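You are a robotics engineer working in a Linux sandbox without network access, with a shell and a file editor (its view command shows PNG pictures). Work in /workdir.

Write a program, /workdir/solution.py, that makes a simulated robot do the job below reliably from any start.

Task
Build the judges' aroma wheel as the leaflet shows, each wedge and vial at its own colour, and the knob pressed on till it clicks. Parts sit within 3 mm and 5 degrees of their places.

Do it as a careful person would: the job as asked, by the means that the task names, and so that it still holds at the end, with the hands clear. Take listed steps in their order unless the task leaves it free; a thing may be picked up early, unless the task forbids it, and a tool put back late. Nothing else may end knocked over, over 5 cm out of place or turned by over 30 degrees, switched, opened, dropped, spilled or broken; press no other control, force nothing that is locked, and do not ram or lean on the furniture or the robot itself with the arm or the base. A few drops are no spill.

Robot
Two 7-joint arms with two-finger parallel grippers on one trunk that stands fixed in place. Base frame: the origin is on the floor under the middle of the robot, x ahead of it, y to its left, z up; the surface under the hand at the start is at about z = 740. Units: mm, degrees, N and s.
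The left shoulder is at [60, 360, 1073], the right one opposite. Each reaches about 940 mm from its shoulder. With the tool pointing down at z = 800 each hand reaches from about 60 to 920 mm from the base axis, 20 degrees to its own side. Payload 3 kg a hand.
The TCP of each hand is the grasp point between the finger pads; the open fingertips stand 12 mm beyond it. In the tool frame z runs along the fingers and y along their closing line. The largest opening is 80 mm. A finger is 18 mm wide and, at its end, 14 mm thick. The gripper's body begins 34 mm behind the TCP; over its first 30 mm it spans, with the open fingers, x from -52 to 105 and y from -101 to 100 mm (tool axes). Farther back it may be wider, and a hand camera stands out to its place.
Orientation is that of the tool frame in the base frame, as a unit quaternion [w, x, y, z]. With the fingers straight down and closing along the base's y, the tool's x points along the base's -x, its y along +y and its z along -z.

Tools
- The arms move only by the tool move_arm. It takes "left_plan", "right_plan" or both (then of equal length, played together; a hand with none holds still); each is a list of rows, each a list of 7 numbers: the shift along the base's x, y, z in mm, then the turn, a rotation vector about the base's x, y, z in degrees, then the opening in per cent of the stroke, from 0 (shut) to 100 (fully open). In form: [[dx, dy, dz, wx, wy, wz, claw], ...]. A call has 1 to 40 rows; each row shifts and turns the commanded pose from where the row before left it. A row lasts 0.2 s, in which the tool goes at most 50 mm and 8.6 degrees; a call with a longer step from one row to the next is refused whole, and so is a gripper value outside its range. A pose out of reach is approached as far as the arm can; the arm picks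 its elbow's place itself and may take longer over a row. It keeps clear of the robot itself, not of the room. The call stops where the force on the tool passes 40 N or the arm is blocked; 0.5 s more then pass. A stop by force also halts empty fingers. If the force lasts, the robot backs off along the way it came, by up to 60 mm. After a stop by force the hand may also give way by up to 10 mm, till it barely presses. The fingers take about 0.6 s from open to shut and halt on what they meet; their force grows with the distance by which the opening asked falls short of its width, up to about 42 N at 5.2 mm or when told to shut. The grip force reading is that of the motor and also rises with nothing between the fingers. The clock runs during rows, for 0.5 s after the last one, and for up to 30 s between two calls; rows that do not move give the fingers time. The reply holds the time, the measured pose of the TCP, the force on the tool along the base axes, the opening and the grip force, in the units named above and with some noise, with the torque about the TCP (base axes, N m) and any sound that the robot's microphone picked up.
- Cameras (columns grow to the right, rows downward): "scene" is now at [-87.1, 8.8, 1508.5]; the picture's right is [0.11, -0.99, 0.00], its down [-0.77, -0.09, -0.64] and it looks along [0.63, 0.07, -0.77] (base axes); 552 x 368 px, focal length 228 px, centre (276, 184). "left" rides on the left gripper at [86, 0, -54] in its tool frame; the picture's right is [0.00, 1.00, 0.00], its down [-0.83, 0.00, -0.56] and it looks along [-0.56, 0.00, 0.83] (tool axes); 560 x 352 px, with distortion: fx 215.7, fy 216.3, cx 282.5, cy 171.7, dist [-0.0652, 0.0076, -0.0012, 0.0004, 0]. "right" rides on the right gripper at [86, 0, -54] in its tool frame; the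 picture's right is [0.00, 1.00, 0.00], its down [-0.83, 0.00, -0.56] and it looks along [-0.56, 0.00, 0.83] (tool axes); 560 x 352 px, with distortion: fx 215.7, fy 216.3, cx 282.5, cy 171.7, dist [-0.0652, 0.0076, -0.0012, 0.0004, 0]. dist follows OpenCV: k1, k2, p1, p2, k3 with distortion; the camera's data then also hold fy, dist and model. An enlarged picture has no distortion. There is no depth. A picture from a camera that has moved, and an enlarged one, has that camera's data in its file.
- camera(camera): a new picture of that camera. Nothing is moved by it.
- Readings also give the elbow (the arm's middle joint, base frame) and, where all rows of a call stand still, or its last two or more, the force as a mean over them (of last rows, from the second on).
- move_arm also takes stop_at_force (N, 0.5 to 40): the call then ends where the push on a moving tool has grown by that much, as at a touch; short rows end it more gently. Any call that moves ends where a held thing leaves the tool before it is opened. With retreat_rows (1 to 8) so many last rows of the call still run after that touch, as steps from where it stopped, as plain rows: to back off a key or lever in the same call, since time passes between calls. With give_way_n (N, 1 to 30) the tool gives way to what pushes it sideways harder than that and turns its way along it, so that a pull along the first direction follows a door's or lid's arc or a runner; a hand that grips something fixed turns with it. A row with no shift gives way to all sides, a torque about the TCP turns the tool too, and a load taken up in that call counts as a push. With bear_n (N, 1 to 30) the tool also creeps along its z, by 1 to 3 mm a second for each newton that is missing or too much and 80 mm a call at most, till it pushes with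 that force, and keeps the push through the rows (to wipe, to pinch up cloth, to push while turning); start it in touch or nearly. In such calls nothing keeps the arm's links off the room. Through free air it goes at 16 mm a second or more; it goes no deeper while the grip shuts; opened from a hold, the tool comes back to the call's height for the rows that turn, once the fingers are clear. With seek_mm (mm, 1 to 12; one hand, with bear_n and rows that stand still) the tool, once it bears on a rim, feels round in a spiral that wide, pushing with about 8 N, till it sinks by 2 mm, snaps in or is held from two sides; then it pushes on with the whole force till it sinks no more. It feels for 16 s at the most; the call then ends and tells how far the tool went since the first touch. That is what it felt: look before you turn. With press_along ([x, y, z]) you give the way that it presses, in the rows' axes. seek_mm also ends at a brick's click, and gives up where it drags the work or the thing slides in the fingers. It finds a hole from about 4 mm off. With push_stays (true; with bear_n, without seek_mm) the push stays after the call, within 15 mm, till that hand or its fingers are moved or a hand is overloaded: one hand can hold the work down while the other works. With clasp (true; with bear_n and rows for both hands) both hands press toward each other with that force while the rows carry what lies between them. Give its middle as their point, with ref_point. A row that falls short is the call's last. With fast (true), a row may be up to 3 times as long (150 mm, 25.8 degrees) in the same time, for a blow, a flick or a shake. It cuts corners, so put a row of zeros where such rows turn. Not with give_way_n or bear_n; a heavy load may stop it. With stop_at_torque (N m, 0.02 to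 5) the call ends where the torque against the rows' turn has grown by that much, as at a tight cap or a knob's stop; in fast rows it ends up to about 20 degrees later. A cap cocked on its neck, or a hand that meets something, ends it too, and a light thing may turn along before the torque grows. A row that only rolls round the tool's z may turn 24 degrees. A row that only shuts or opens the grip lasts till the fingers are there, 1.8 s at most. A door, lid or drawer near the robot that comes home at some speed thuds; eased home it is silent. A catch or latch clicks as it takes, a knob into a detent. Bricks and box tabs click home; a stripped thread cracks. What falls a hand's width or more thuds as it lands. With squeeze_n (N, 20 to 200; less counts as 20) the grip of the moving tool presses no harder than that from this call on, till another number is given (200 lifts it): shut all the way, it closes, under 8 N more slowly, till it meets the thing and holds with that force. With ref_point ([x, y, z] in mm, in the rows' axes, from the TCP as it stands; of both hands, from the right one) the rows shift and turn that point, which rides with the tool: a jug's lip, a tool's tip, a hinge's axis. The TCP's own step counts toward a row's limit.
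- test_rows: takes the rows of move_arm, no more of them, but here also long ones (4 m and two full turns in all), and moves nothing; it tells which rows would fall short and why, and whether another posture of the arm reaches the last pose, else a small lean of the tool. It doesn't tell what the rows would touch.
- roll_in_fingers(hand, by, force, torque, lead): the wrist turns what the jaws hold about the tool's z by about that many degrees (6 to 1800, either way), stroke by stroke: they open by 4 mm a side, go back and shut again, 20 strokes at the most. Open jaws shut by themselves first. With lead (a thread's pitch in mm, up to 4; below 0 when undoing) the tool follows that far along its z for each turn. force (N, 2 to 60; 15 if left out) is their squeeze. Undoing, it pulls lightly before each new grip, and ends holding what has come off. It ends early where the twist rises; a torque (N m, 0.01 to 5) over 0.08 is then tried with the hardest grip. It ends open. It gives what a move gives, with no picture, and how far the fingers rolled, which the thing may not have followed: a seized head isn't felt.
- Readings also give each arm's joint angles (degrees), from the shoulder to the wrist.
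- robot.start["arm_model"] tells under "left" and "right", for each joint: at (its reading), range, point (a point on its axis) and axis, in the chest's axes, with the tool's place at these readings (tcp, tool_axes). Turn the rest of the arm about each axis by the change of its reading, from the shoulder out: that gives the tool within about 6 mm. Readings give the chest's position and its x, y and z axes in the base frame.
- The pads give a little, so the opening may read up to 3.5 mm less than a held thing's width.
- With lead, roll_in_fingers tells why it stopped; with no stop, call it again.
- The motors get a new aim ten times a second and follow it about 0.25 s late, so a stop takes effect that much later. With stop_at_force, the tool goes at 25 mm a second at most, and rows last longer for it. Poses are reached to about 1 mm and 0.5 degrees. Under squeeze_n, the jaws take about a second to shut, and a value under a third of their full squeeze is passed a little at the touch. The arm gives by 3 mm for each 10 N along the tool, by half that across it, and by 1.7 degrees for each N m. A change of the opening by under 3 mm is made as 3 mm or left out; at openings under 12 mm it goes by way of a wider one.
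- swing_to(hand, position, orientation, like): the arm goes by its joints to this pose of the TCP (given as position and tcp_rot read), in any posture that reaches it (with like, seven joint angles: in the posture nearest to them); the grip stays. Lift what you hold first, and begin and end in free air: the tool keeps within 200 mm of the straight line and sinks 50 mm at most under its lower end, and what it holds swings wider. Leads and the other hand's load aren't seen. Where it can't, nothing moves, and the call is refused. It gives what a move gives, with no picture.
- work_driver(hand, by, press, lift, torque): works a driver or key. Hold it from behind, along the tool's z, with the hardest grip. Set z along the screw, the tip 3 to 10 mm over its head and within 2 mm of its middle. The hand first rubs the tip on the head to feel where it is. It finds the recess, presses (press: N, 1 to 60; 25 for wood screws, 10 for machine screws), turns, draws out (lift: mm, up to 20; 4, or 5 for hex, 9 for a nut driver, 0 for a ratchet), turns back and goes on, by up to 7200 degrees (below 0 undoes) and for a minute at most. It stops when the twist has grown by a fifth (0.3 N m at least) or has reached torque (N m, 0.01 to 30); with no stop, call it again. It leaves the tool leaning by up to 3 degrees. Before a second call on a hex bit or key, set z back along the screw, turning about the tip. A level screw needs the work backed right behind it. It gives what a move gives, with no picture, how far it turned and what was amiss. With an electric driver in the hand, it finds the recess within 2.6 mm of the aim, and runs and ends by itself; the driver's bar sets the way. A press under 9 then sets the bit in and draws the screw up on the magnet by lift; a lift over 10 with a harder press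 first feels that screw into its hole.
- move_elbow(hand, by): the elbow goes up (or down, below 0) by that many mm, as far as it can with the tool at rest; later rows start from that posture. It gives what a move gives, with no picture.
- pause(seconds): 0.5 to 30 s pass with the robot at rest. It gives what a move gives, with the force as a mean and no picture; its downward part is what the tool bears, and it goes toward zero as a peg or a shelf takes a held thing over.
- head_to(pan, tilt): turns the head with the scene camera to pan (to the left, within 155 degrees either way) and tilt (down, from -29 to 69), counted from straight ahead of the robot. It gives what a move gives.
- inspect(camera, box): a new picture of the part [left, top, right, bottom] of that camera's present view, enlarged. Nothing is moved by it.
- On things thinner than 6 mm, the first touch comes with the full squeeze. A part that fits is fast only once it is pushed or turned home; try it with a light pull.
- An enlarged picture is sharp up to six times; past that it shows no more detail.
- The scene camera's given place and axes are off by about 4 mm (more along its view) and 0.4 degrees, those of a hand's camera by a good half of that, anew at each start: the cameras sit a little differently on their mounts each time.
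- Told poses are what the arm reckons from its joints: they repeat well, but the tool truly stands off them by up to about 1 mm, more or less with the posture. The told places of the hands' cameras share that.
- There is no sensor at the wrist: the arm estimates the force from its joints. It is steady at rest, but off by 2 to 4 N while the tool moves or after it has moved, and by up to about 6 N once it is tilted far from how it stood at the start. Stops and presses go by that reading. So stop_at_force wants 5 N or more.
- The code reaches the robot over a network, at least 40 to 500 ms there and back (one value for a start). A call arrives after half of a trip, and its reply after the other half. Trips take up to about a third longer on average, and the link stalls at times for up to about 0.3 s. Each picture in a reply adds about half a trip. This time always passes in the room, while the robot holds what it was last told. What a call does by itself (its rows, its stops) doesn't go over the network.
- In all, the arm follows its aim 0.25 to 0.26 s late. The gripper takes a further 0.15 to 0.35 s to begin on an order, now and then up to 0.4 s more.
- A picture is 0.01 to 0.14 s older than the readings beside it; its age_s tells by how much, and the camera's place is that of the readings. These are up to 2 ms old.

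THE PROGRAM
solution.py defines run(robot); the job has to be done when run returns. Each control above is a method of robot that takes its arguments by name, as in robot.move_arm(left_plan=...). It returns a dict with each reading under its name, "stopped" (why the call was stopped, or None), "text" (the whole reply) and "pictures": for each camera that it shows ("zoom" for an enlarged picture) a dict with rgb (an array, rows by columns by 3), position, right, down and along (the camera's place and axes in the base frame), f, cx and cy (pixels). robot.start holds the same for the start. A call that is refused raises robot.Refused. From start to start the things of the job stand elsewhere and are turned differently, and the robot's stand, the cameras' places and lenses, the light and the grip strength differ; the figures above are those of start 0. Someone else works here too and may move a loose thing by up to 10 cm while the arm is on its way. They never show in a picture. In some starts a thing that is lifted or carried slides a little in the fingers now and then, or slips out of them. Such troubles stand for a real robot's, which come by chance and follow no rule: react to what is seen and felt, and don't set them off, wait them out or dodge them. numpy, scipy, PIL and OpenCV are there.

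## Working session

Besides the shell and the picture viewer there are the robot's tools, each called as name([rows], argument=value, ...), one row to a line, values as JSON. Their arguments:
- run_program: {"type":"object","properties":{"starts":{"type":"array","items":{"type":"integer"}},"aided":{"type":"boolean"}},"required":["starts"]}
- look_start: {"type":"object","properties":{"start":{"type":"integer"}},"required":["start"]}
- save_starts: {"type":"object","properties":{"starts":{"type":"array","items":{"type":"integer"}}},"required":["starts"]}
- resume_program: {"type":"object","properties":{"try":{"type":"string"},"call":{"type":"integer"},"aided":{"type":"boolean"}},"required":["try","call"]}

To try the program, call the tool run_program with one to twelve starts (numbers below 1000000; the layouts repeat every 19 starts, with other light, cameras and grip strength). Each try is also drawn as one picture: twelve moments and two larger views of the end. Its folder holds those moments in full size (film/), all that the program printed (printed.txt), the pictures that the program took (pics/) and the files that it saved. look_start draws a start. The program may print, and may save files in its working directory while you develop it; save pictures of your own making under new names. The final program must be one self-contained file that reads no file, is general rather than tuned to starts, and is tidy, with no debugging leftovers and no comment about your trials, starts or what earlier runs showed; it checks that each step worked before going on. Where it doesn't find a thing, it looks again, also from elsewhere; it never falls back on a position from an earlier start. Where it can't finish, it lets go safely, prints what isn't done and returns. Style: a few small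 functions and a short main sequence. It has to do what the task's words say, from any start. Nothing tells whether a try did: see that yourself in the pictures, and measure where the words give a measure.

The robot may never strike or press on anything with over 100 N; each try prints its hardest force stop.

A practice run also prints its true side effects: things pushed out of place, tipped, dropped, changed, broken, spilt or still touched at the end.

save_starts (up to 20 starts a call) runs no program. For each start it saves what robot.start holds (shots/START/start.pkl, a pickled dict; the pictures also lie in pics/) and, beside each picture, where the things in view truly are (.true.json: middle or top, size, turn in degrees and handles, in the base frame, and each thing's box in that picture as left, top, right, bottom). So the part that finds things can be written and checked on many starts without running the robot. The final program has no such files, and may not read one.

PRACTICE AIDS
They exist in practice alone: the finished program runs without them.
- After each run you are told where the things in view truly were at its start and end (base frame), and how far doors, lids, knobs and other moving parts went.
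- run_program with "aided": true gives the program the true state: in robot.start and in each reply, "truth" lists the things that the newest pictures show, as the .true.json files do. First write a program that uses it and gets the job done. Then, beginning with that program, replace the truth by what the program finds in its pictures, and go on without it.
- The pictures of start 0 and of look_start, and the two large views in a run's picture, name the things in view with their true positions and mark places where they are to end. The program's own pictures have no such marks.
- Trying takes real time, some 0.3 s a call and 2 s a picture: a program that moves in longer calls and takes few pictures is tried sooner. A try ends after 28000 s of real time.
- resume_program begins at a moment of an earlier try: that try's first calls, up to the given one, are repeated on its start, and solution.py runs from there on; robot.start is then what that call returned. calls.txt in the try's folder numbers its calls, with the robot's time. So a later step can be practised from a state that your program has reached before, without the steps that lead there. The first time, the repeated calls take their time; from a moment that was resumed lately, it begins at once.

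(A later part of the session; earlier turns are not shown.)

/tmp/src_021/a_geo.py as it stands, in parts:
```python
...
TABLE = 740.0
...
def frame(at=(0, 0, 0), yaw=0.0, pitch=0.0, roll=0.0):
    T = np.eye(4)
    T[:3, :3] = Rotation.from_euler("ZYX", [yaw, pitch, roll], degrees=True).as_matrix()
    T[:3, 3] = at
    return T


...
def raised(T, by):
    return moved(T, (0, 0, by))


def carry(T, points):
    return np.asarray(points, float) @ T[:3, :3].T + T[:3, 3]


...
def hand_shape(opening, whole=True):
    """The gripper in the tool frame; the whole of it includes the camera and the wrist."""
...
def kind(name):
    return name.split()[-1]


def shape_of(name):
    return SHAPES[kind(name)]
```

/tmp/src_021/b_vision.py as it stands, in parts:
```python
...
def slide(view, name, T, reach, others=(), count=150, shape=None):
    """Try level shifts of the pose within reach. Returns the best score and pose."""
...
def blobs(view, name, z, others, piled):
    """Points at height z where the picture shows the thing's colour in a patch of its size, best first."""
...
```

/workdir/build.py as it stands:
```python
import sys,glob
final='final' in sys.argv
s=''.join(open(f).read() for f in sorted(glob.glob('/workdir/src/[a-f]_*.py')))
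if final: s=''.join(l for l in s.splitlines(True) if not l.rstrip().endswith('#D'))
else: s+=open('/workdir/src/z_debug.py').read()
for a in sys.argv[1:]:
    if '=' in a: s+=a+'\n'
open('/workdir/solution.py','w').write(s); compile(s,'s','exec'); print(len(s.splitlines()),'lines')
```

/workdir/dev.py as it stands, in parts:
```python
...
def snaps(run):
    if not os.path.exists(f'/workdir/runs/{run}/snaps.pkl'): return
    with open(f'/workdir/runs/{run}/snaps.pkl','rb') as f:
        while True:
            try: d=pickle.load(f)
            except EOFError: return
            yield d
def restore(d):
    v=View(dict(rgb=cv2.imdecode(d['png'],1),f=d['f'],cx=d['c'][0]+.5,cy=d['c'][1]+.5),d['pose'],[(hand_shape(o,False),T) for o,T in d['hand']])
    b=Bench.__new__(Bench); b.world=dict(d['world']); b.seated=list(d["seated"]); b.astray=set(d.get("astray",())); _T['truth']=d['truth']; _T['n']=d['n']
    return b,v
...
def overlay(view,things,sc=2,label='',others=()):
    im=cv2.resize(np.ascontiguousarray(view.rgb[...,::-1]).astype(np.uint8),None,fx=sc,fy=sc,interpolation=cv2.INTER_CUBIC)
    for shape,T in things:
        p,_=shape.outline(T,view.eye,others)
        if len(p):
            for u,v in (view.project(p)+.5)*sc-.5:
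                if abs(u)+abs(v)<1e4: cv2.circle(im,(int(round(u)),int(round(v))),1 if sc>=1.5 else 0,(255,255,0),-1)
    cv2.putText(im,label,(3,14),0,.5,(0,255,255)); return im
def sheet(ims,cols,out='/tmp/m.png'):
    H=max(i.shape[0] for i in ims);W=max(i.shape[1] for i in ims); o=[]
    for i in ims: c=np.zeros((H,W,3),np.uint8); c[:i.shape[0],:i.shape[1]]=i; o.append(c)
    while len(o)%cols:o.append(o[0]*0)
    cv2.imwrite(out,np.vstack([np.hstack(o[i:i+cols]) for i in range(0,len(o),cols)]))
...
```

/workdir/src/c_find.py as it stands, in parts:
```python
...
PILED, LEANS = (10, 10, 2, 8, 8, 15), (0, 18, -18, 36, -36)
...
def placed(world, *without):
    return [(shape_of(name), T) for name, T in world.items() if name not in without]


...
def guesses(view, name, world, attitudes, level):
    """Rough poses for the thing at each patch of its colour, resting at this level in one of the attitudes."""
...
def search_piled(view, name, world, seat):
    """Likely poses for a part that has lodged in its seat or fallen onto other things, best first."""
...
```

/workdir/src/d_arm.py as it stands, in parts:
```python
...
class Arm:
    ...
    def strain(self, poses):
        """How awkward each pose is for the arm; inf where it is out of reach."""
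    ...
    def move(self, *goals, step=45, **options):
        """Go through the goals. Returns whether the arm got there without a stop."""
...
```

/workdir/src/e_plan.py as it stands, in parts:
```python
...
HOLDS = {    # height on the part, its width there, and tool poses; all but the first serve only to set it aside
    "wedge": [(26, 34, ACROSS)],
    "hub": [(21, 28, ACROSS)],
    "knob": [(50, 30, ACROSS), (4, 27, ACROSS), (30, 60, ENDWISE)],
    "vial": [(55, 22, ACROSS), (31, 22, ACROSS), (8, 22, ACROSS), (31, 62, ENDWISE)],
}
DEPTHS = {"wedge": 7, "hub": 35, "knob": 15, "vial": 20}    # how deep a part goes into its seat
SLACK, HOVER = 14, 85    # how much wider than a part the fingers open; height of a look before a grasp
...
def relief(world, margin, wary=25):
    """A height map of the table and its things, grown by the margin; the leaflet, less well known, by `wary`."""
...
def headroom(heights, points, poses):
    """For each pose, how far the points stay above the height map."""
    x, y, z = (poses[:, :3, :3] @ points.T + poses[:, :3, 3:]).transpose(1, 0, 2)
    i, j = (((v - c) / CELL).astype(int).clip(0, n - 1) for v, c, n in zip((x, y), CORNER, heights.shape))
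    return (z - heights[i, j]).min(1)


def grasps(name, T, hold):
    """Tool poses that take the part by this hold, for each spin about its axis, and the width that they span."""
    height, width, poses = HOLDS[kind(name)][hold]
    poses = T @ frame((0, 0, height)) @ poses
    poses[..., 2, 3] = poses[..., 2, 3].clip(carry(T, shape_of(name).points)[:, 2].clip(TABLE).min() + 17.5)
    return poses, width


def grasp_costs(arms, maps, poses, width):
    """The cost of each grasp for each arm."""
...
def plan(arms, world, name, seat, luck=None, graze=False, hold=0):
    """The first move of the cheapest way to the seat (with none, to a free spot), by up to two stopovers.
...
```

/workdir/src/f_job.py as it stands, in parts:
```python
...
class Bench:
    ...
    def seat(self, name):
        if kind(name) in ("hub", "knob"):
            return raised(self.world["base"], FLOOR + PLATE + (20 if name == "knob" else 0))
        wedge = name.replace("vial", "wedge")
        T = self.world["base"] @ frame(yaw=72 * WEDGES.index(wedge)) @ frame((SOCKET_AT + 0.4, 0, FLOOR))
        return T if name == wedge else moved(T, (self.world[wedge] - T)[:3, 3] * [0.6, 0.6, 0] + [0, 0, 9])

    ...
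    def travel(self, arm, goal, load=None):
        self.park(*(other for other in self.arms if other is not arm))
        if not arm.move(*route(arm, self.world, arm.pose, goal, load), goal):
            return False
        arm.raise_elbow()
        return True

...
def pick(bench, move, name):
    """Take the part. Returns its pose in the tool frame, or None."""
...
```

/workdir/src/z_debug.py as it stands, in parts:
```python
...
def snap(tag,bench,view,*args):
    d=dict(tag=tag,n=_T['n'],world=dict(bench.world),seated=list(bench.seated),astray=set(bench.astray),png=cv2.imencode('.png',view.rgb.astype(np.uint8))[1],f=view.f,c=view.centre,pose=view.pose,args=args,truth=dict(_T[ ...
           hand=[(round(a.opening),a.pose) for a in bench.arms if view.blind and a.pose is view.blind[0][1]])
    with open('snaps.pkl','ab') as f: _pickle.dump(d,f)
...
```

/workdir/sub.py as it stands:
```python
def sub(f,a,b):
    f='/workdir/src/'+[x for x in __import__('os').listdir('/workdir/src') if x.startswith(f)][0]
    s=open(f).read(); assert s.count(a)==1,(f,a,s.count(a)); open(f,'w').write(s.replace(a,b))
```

View /tmp/m.png

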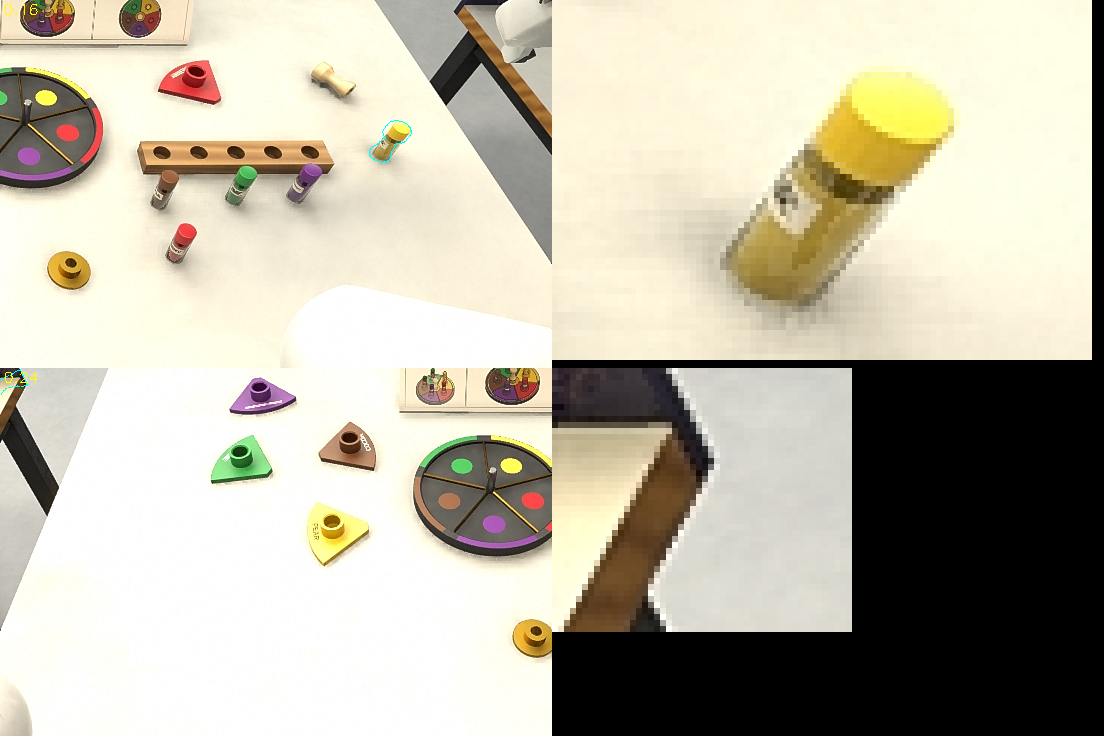

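```bash
cd /workdir && python - <<'E'
from sub import sub
sub('a','''def heading(v):''','''def span(A, B):
    """The level distance between two poses."""
    return np.hypot(*(A - B)[:2, 3])


def heading(v):''')
sub('d','''        across, along = np.hypot(x, y) - 88, z + 207
        span = np.hypot(across, along)
''','''        across, along = np.hypot(x, y) - 88, z + 207
        reach = np.hypot(across, along)
''')
sub('d','''np.clip((47520 + span ** 2) / (786 * span), -1, 1)''','''np.clip((47520 + reach ** 2) / (786 * reach), -1, 1)''')
sub('d','''np.maximum(span - 660, 280 - span)''','''np.maximum(reach - 660, 280 - reach)''')
sub('d','''(span > 240) & (span < 708)''','''(reach > 240) & (reach < 708)''')
sub('c','''def guesses(view, name, world, attitudes, level):
    """Rough poses for the thing at each patch of its colour, resting at this level in one of the attitudes."""
    shape, others = shape_of(name), placed(world, name)
    spots = blobs(view, name, level + carry(attitudes[0], shape.middle)[2], others, level > TABLE)
    for spot in [at for at in spots if view.eye[2] - at[2] > 0.48 * np.linalg.norm(view.eye - at)][:4]:
''','''def guesses(view, name, world, attitudes, level, near, within):
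    """Rough poses for the thing at the patches of its colour near a place, resting at this level."""
    shape, others = shape_of(name), placed(world, name)
    spots = blobs(view, name, level + carry(attitudes[0], shape.middle)[2], others, level > TABLE)
    steep = [at for at in spots if view.eye[2] - at[2] > 0.48 * np.linalg.norm(view.eye - at)]
    for spot in [at for at in steep if span(frame(at), near) < within][:4]:
''')
sub('c','''[frame(yaw=turn) @ rest for turn in turns], TABLE):''','''[frame(yaw=turn) @ rest for turn in turns], TABLE, world["base"], AREA):''')
sub('c','''def search_piled(view, name, world, seat):
    """Likely poses for a part that has lodged in its seat or fallen onto other things, best first."""
    others = placed(world, name)
    trials = [slide(view, name, seat @ frame((0, 0, up), 0, pitch / 2, roll / 2), 3, others)
              for up in np.linspace(0, DEPTHS[kind(name)], 4) for pitch in LEANS for roll in LEANS]
''','''def search_piled(view, name, world, seat, fall):
    """Likely poses for a part that has lodged in its seat or on other things near its fall, best first."""
    others, trials = placed(world, name), []
    if span(seat, fall) < BOUNCE:
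        trials = [slide(view, name, seat @ frame((0, 0, up), 0, pitch / 2, roll / 2), 3, others)
                  for up in np.linspace(0, DEPTHS[kind(name)], 4) for pitch in LEANS for roll in LEANS]
''')
sub('c','''        trials += [trial for level in (12, 23, 34, 44) for trial in guesses(view, name, world, attitudes, TABLE + level)]
''','''        for level in (12, 23, 34, 44):
            trials += guesses(view, name, world, attitudes, TABLE + level, fall, BOUNCE)
''')
sub('c','''FAINT, FAIR, GOOD, SURE =''','''AREA, BOUNCE = 700, 170    # how far parts lie from the base, and how far from its fall one may lodge
FAINT, FAIR, GOOD, SURE =''')
sub('f','''        self.world, self.seated, self.astray = {}, [], set()
''','''        self.world, self.seated = {}, []
        self.astray, self.falls = set(), {}    # parts whose place is in doubt; where parts last left the fingers
''')
sub('f','''                if score > FAIR:
                    self.world[name] = T

    def overlook''','''                if score > (FAIR if name in self.astray else 0.12):
                    self.world[name] = T

    def overlook''')
sub('f','''            if wanted in self.astray and score < GOOD:
                poses = [self.world[wanted]] if wanted in self.world else []
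                poses += search_piled(view, wanted, self.world, self.seat(wanted))
''','''            if wanted in self.falls and score < GOOD:
                poses = [self.world[wanted]] if wanted in self.world else []
                poses += search_piled(view, wanted, self.world, self.seat(wanted), self.falls[wanted])
''')
sub('f','''    arm = move.arm
    if bench.travel(arm, raised(move.pick, HOVER)):''','''    arm, doubtful = move.arm, name in bench.astray
    bench.astray.add(name)
    if bench.travel(arm, raised(move.pick, HOVER)):''')
sub('f','''            bench.astray.add(name)
            return np.linalg.inv''','''            return np.linalg.inv''')
sub('f','''    if name in bench.astray:
        del bench.world[name]''','''    if doubtful:
        del bench.world[name]''')
sub('f','''    if held is not None and np.hypot(*(arm.pose - bench.seat(name))[:2, 3]) < 40:
        bench.world.setdefault(name, bench.seat(name))    # a part that slipped here may have fallen into its seat
''','''    if held is not None:
        bench.falls[name] = arm.pose
        if span(arm.pose, bench.seat(name)) < 40:
            bench.world.setdefault(name, bench.seat(name))    # if it slipped here, it may have fallen into its seat
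''')
E
sed -i 's/astray=set(bench.astray),/astray=set(bench.astray),falls=dict(bench.falls),/' src/z_debug.py
sed -i 's/b.astray=set(d.get("astray",()));/b.astray=set(d.get("astray",())); b.falls=dict(d.get("falls",{}));/' dev.py
for s in 96:"purple vial" 97:knob 25:"green vial"; do echo "== $s"; grep -av "MOVED leaflet" runs/027_start${s%%:*}/log.txt | sed -n "/SABOTAGE.* ${s##*:}/,\$p" | grep -av "  move\|  stay\|elbow\|near \|\] find\|\] base\|ends" | cut -c1-150 | head -32; done
```

```text
== 96:purple vial
[314 561s 881r] SABOTAGE purple vial [644.9 -59.6 883.7] [-65.2 -10.3 142.2]
[316 564s 883r] LOST purple vial
[319 567s 886r] plan purple vial right cost 0.36 tip 0  to [646.5 -49.8 764.4] 1.00
[323 570s 893r] update purple vial 0.08 at [659.2 -52.2 764.3] up1.00 h-179 ERR [  5.2 -47.3  11.3] tilt111
[324 570s 895r]   exam table purple vial 0.00 at [658.9 -51.5 764.3] up1.00 h-180 ERR [  4.8 -46.6  11.3] tilt111
[324 570s 895r]   exam table purple vial 0.00 at [658.2 -51.6 826.3] up-1.00 h0 ERR [  4.2 -46.5  11.3] tilt111
[327 570s 925r]   exam piled purple vial 0.20 at [671.8  57.  760.8] up0.46 h-101 ERR [12.4 35.  -8.9] tilt111
[327 570s 925r]   exam piled purple vial 0.19 at [ 681.3 -128.8  788.4] up0.14 h127 ERR [  9.  -99.2   8.9] tilt111
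[327 570s 926r] ROOM purple vial
[333 590s 951r] HUNT purple vial
[341 606s 972r] update purple vial 0.06 at [602.4 -13.2 740. ] up1.00 h-0 ERR [-51.6  -8.2 -13. ] tilt111
[344 606s 1004r]   exam piled purple vial 0.28 at [646.1 -33.  795.9] up-0.36 h75 ERR [-0.3 -0.1  0.8] tilt111
[344 606s 1004r]   exam piled purple vial 0.27 at [646.3 -32.9 796. ] up-0.36 h75 ERR [-0.2 -0.   0.9] tilt111
[346 619s 1012r] update purple vial 0.26 at [646.3 -33.5 795.9] up-0.36 h74 ERR [ 0.2 -0.7  0.8] tilt111
[348 619s 1016r]   exam table purple vial 0.48 at [645.9 -33.  796. ] up-0.36 h75 ERR [-0.3 -0.1  0.9] tilt111
[348 619s 1016r]   exam table purple vial 0.48 at [645.9 -33.  796. ] up-0.36 h75 ERR [-0.3 -0.1  0.9] tilt111
[348 619s 1017r] ROOM purple vial
[355 630s 1039r] HUNT purple vial
[358 640s 1048r] update purple vial 0.06 at [597.  -85.2 740. ] up1.00 h-0 ERR [-57.  -80.2 -13. ] tilt111
[362 640s 1069r]   exam piled purple vial 0.15 at [ 634.2 -124.1  817. ] up-0.60 h126 ERR [-34.4 -99.   14.4] tilt111
[362 640s 1069r]   exam piled purple vial 0.15 at [ 643.7 -127.2  806.2] up-0.60 h126 ERR [ -24.9 -102.1    3.6] tilt111
[371 664s 1086r] update purple vial 0.06 at [587.5 -97.8 740. ] up1.00 h-0 ERR [-66.5 -92.8 -13. ] tilt111
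[374 664s 1108r]   exam piled purple vial 0.22 at [660.6 -71.4 795.8] up-0.02 h112 ERR [ -4.8 -37.6  11.3] tilt111
[374 664s 1108r]   exam piled purple vial 0.22 at [679.9  34.2 767.3] up0.33 h-118 ERR [12.1 13.4 -6.5] tilt111
[374 664s 1109r] plan purple vial right cost 17.24 tip -50  to [500.6  70.3 740. ] 1.00
[378 680s 1117r] update purple vial 0.08 at [656.  -82.8 795.8] up-0.02 h107 ERR [ -7.2 -48.2  11.3] tilt111
[381 680s 1136r]   exam piled purple vial 0.49 at [646.  -49.2 825.6] up-1.00 h0 ERR [ -7.9 -45.3  10.6] tilt111
[381 680s 1136r]   exam piled purple vial 0.42 at [648.7 -52.4 762.9] up1.00 h179 ERR [ -6.7 -45.8   9.8] tilt111
[381 680s 1136r] plan purple vial right cost 0.89 tip 0  to [646.1 -50.1 764.4] 1.00
[385 694s 1143r] update purple vial 0.08 at [652.7 -34.7 763.6] up1.00 h179 ERR [ -1.4 -28.6  10.6] tilt111
[386 694s 1145r]   exam table purple vial 0.06 at [653.6 -35.2 763.6] up1.00 h180 ERR [ -0.5 -29.   10.6] tilt111
[386 694s 1145r]   exam table purple vial 0.05 at [650.5 -28.8 825.5] up-1.00 h4 ERR [ -3.4 -24.9  10.5] tilt111
== 97:knob
[189 322s 427r] SABOTAGE knob [655.4 -90.1 894.3] [ -4.5   9.3 153.3]
[191 325s 429r] LOST knob
[194 328s 433r] plan knob left cost 0.12 tip -10  to [659.9 -99.4 785. ] 1.00
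[199 338s 451r] update knob 0.05 at [660.3 -82.1 785. ] up1.00 h-180 ERR [57.3 -8.1 38. ] tilt88
[202 338s 481r]   exam piled knob 0.51 at [628.6 -89.5 776.2] up0.04 h150 ERR [-0.4 -0.5  0.3] tilt88
[202 338s 481r]   exam piled knob 0.51 at [628.7 -89.5 776.2] up0.04 h150 ERR [-0.3 -0.5  0.3] tilt88
[202 338s 481r] plan knob left cost 25.47 tip 100  to [466.1 113.  752.5] 0.03
[205 352s 488r] update knob 0.54 at [630.  -88.8 776.3] up0.04 h150 ERR [1.  0.1 0.5] tilt88
[206 352s 490r]   exam table knob 0.72 at [629.7 -88.5 776.6] up0.04 h150 ERR [0.7 0.4 0.8] tilt88
[206 352s 490r]   exam table knob 0.72 at [629.7 -88.5 776.6] up0.04 h150 ERR [0.7 0.4 0.8] tilt88
[206 352s 491r] plan knob right cost 26.97 tip 110  to [436.8 165.9 752.5] 0.03
[212 365s 505r] update knob 0.54 at [629.3 -88.9 776.6] up0.04 h150 ERR [0.3 0.  0.8] tilt88
[213 365s 507r]   exam table knob 0.75 at [629.1 -88.7 776.6] up0.04 h150 ERR [0.1 0.3 0.8] tilt88
[213 365s 507r]   exam table knob 0.75 at [629.1 -88.7 776.6] up0.04 h150 ERR [0.1 0.3 0.8] tilt88
[213 365s 508r] ROOM knob
[219 374s 535r] HUNT knob
[226 401s 578r] update knob 0.00 none
[230 401s 609r]   exam piled knob 0.47 at [629.3 -88.  777.9] up-0.01 h150 ERR [0.5 1.2 0.4] tilt88
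[230 401s 609r]   exam piled knob 0.47 at [629.1 -88.2 778.5] up-0.03 h149 ERR [0.4 1.2 0.6] tilt88
[230 401s 609r] plan knob left cost 29.08 tip 110  to [466.1 113.8 752.5] 0.03
[235 422s 620r] update knob 0.50 at [629.5 -89.  777.7] up-0.01 h150 ERR [ 0.5 -0.1  0.3] tilt88
[236 422s 623r]   exam table knob 0.82 at [629.4 -89.3 777.5] up-0.01 h150 ERR [ 0.4 -0.4  0.1] tilt88
[236 422s 623r]   exam table knob 0.82 at [629.4 -89.3 777.5] up-0.01 h150 ERR [ 0.4 -0.4  0.1] tilt88
[236 422s 623r] ROOM knob
[242 431s 649r] HUNT knob
[245 447s 662r] update knob 0.00 none
[249 447s 684r]   exam piled knob 0.16 at [ 589.  -247.   778.4] up0.63 h144 ERR [ -32.8 -159.3   20.3] tilt88
[249 447s 684r]   exam piled knob 0.13 at [ 567.7 -356.4  753.5] up0.43 h0 ERR [  -8.2 -282.4  -10.5] tilt88
[249 447s 685r] plan knob left cost 4.85 tip 30  to [ 661.1 -100.5  785. ] 1.00
[254 469s 699r] update knob 0.19 at [ 585.  -257.9  778.4] up0.63 h145 ERR [ -37.1 -170.6   20.3] tilt88
[255 469s 701r]   exam table knob 0.10 at [ 586.2 -255.3  778.3] up0.63 h150 ERR [ -36.9 -169.6   20.3] tilt88
[255 469s 701r]   exam table knob 0.09 at [ 585.5 -255.1  778.4] up0.63 h149 ERR [ -37.4 -168.9   20.3] tilt88
== 25:green vial
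[355 759s 1077r] SABOTAGE green vial [ 795.5 -136.6  879.7] [ 34.7 -38.  139.1]
[357 762s 1080r] LOST green vial
[360 766s 1083r] HUNT green vial
[368 784s 1110r] update green vial 0.04 at [872.1 -57.5 802. ] up-1.00 h180 ERR [118.1  77.5  -3. ] tilt90
[371 784s 1128r]   exam piled green vial 0.40 at [ 784.9 -142.4  774.5] up-0.01 h164 ERR [1.1 1.1 0.2] tilt90
[371 784s 1128r]   exam piled green vial 0.20 at [ 726.2 -124.8  768.8] up0.03 h-16 ERR [ 2.   1.8 -4.3] tilt90
[373 798s 1134r] update green vial 0.30 at [ 785.3 -142.2  774.5] up-0.01 h165 ERR [1.4 1.1 0.2] tilt90
[374 798s 1136r]   exam table green vial 0.63 at [ 785.  -142.7  774.6] up-0.01 h164 ERR [1.1 0.8 0.2] tilt90
[374 798s 1136r]   exam table green vial 0.63 at [ 785.  -142.7  774.6] up-0.01 h164 ERR [1.1 0.8 0.2] tilt90
[374 798s 1137r] ROOM green vial
[380 808s 1154r] HUNT green vial
[382 821s 1162r] update green vial 0.00 none
[386 821s 1176r]   exam piled green vial 0.40 at [ 784.3 -142.8  774.5] up-0.01 h164 ERR [0.5 0.6 0.3] tilt90
[386 821s 1176r]   exam piled green vial 0.28 at [ 777.2 -133.   749.5] up0.64 h178 ERR [-0.5  2.7 -4.5] tilt90
[388 833s 1181r] update green vial 0.32 at [ 784.5 -142.6  774.5] up-0.01 h164 ERR [0.6 0.8 0.3] tilt90
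[389 833s 1183r]   exam table green vial 0.60 at [ 784.3 -142.9  774.4] up-0.01 h164 ERR [0.4 0.6 0.3] tilt90
[389 833s 1183r]   exam table green vial 0.60 at [ 784.3 -142.9  774.4] up-0.01 h164 ERR [0.4 0.6 0.3] tilt90
[389 833s 1184r] ROOM green vial
[395 844s 1201r] HUNT green vial
[403 868s 1222r] update green vial 0.00 none
[404 868s 1229r]   exam piled green vial 0.46 at [ 787.7 -143.4  774.6] up-0.01 h164 ERR [3.9 0.1 0.4] tilt90
[404 868s 1229r]   exam piled green vial 0.37 at [ 770.1 -143.5  783.2] up0.02 h165 ERR [-13.8  -0.4   9.9] tilt90
[407 879s 1236r] update green vial 0.28 at [ 785.  -142.7  774.6] up-0.01 h164 ERR [1.1 0.7 0.4] tilt90
[408 879s 1238r]   exam table green vial 0.37 at [ 784.7 -142.9  774.7] up-0.01 h164 ERR [0.9 0.6 0.5] tilt90
[408 879s 1238r]   exam table green vial 0.37 at [ 784.7 -142.9  774.7] up-0.01 h164 ERR [0.9 0.6 0.5] tilt90
[408 879s 1238r] ROOM green vial
[414 890s 1255r] HUNT green vial
[416 901s 1259r] update green vial 0.00 none
[420 910s 1265r] update green vial 0.00 none
[422 913s 1268r] update green vial 0.00 none
[426 922s 1276r] update green vial 0.01 at [906.4   4.4 750.8] up0.01 h-154 ERR [124.5 125.8 -23. ] tilt90
[429 922s 1289r]   exam piled green vial 0.45 at [ 776.7 -143.   782.4] up0.04 h165 ERR [-7.2  0.1  9.5] tilt90
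```

```bash
cd /workdir && cat > t45.py <<'E'
from dev import *
A=[Arm(type('R',(),{'start':{**{s+k:x for s in('left','right') for k,x in {'_tcp_rot':[0,0,1,0],'_position':[500,0,1000],'_opening':80,'_joint angles':[0]*7}.items()},'text':'','pictures':{'left':0,'right':0}}}),s) for s in('right','left')]
ims=[]
for r,n,name in (('027_start96',346,'purple vial'),('027_start97',212,'knob'),('027_start25',373,'green vial')):
  for d in snaps(r):
    if d['n']==n and d['tag']=='update':
        b,v=restore(d); T=b.world[name]; others={k:T for k,T in b.world.items() if k!=name}
        ims.append(overlay(v,[(shape_of(name),T)],1))
        for margin,slack in ((3.5,14),(1.5,14),(3.5,6),(1.5,6),(0,4)):
            H=relief(others,margin,0); out=[]
            for hold in range(len(HOLDS[kind(name)])):
                P,w=grasps(name,T,hold); hov=P+raised(np.eye(4),HOVER)-np.eye(4)
                c=np.array([np.maximum(a.strain(P),a.strain(hov)) for a in A]).min(0)
                for lim in (.15,.5):
                    ok=np.isfinite(c)&(abs(P[...,2,1])<lim)
                    h=headroom(H,hand_shape(w+slack).points,P[ok]) if ok.any() else np.array([-999.])
                    out.append(round(h.max()))
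            print(r,margin,slack,out)
sheet(ims,3)
E
python t45.py
```

```text
027_start96 3.5 14 [-59, -52, -30, -30, -11, -2, -999, -14]
027_start96 1.5 14 [-57, -50, -21, -21, -8, 1, -999, -12]
027_start96 3.5 6 [-59, -52, -23, -23, -11, -6, -999, -13]
027_start96 1.5 6 [-56, -49, -21, -21, -8, 1, -999, -11]
027_start96 0 4 [-55, -45, -10, -3, -6, 4, -999, -9]
027_start97 3.5 14 [-3, -3, -19, -19, -21, -21]
027_start97 1.5 14 [2, 2, -16, -15, -18, -18]
027_start97 3.5 6 [-2, -2, -15, -13, -17, -17]
027_start97 1.5 6 [2, 2, -12, -11, -7, -7]
027_start97 0 4 [3, 3, -10, -7, -3, -3]
027_start25 3.5 14 [-75, -61, -79, -71, -59, -53, -17, -17]
027_start25 1.5 14 [-73, -58, -77, -69, -31, -17, -14, -14]
027_start25 3.5 6 [-75, -64, -79, -69, -27, -27, -17, -17]
027_start25 1.5 6 [-71, -60, -77, -67, -24, -14, -15, -15]
027_start25 0 4 [-65, -49, -75, -66, -4, -4, -12, -12]
```

View /tmp/m.png

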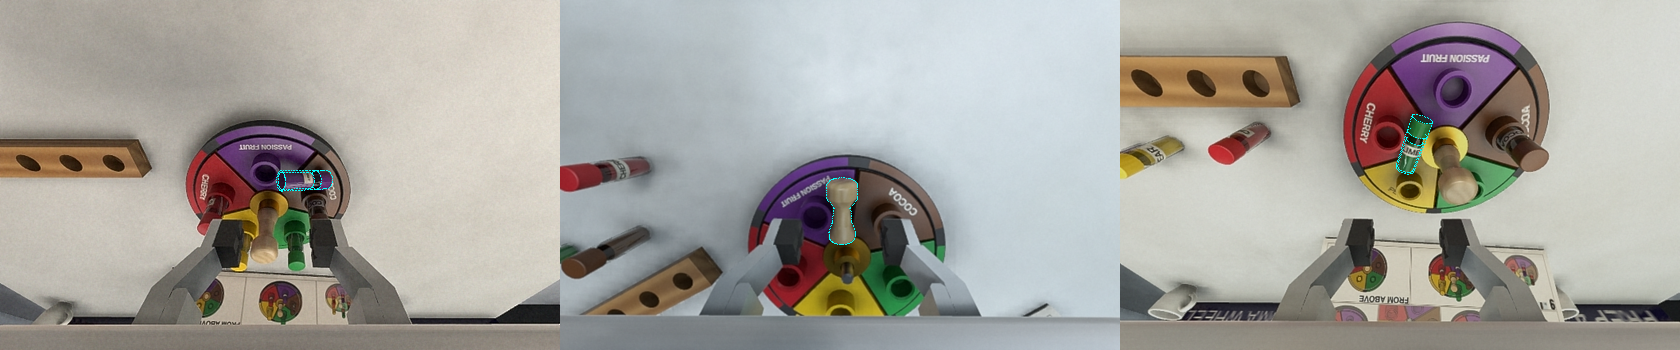

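```bash
cd /workdir && python - <<'E'
from sub import sub
sub('e','''def grasp_costs(arms, maps, poses, width):
    """The cost of each grasp for each arm."""
    hovers = poses + raised(np.eye(4), HOVER) - np.eye(4)
    costs = np.array([np.maximum(arm.strain(poses), arm.strain(hovers)) for arm in arms])
    costs[:, abs(poses[..., 2, 1]) > 0.15] = np.inf
''','''def grasp_costs(arms, maps, poses, width, most_slant=0.15):
    """The cost of each grasp for each arm."""
    hovers, slant = poses + raised(np.eye(4), HOVER) - np.eye(4), abs(poses[..., 2, 1])
    costs = np.array([np.maximum(arm.strain(poses), arm.strain(hovers)) + 10 * slant for arm in arms])
    costs[:, slant > most_slant] = np.inf
''')
sub('e','''    tight = [(relief(others, 3.5, wary=0) - 6, np.inf), (maps[0][0], 8)] if graze else maps[:1]
    here = grasp_costs(arms, tight + maps[1:], picks, width)
''','''    if graze:
        tight = [(relief(others, 1, wary=0) - 6, np.inf), (relief(others, 2.5, wary=8) - 3, 8), (maps[0][0], 8)]
        here = grasp_costs(arms, tight + maps[1:], picks, width, most_slant=0.5)
    else:
        here = grasp_costs(arms, maps, picks, width)
''')
E
cat > t46.py <<'E'
from dev import *
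A=[Arm(type('R',(),{'start':{**{s+k:x for s in('left','right') for k,x in {'_tcp_rot':[0,0,1,0],'_position':[500,0,1000],'_opening':80,'_joint angles':[0]*7}.items()},'text':'','pictures':{'left':0,'right':0}}}),s) for s in('right','left')]
for r,ns,name in (('027_start96',(346,),'purple vial'),('027_start97',(205,212,235),'knob'),('027_start25',(373,388),'green vial')):
  for d in snaps(r):
    if d['n'] in ns and d['tag']=='update':
        b,v=restore(d); print(r,d['n'])
        for seat in (b.seat(name),None):
            m=plan(A,b.world,name,seat,graze=True); print(m and m.pick[:3,1:].T.round(2).tolist())
E
python t46.py
```

```text
027_start96 346
None
[346 0s 2r] plan purple vial right cost 14.24 tip -100 HOLD2 to [455.13 164.27 750.64] 0.01
[[-0.95, 0.15, -0.26], [0.22, -0.24, -0.94], [648.1, -25.8, 793.01]]
027_start97 205
[205 0s 2r] plan knob left cost 25.52 tip 100  to [466.06 113.04 752.51] 0.03
[[0.5, 0.87, 0.01], [-0.18, 0.11, -0.98], [585.34, -64.52, 780.37]]
[205 0s 2r] plan knob left cost 11.22 tip 100  to [706.06 173.04 752.51] 0.03
[[0.5, 0.87, 0.01], [-0.18, 0.11, -0.98], [585.34, -64.52, 780.37]]
027_start97 212
[212 0s 3r] plan knob right cost 27.00 tip 110  to [436.76 165.87 752.51] 0.03
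[[0.5, 0.87, 0.01], [-0.33, 0.19, -0.93], [586.3, -63.72, 780.82]]
[212 0s 3r] plan knob right cost 12.69 tip 110  to [376.76 225.87 752.51] 0.03
[[0.5, 0.87, 0.01], [-0.33, 0.19, -0.93], [586.3, -63.72, 780.82]]
027_start97 235
[235 0s 4r] plan knob left cost 25.41 tip 100  to [466.13 113.8  752.51] 0.03
[[0.51, 0.86, 0.01], [-0.14, 0.09, -0.99], [586.25, -62.67, 779.59]]
[235 0s 4r] plan knob left cost 11.11 tip 100  to [526.13 173.8  752.51] 0.03
[[0.51, 0.86, 0.01], [-0.14, 0.09, -0.99], [586.25, -62.67, 779.59]]
027_start25 373
None
None
027_start25 388
None
None
```

```bash
cd /workdir && python build.py LIMIT=150 SAB=.2 SABLOW=.6 SABHIGH=1 LOWSAB=.25
```

```text
1173 lines
```

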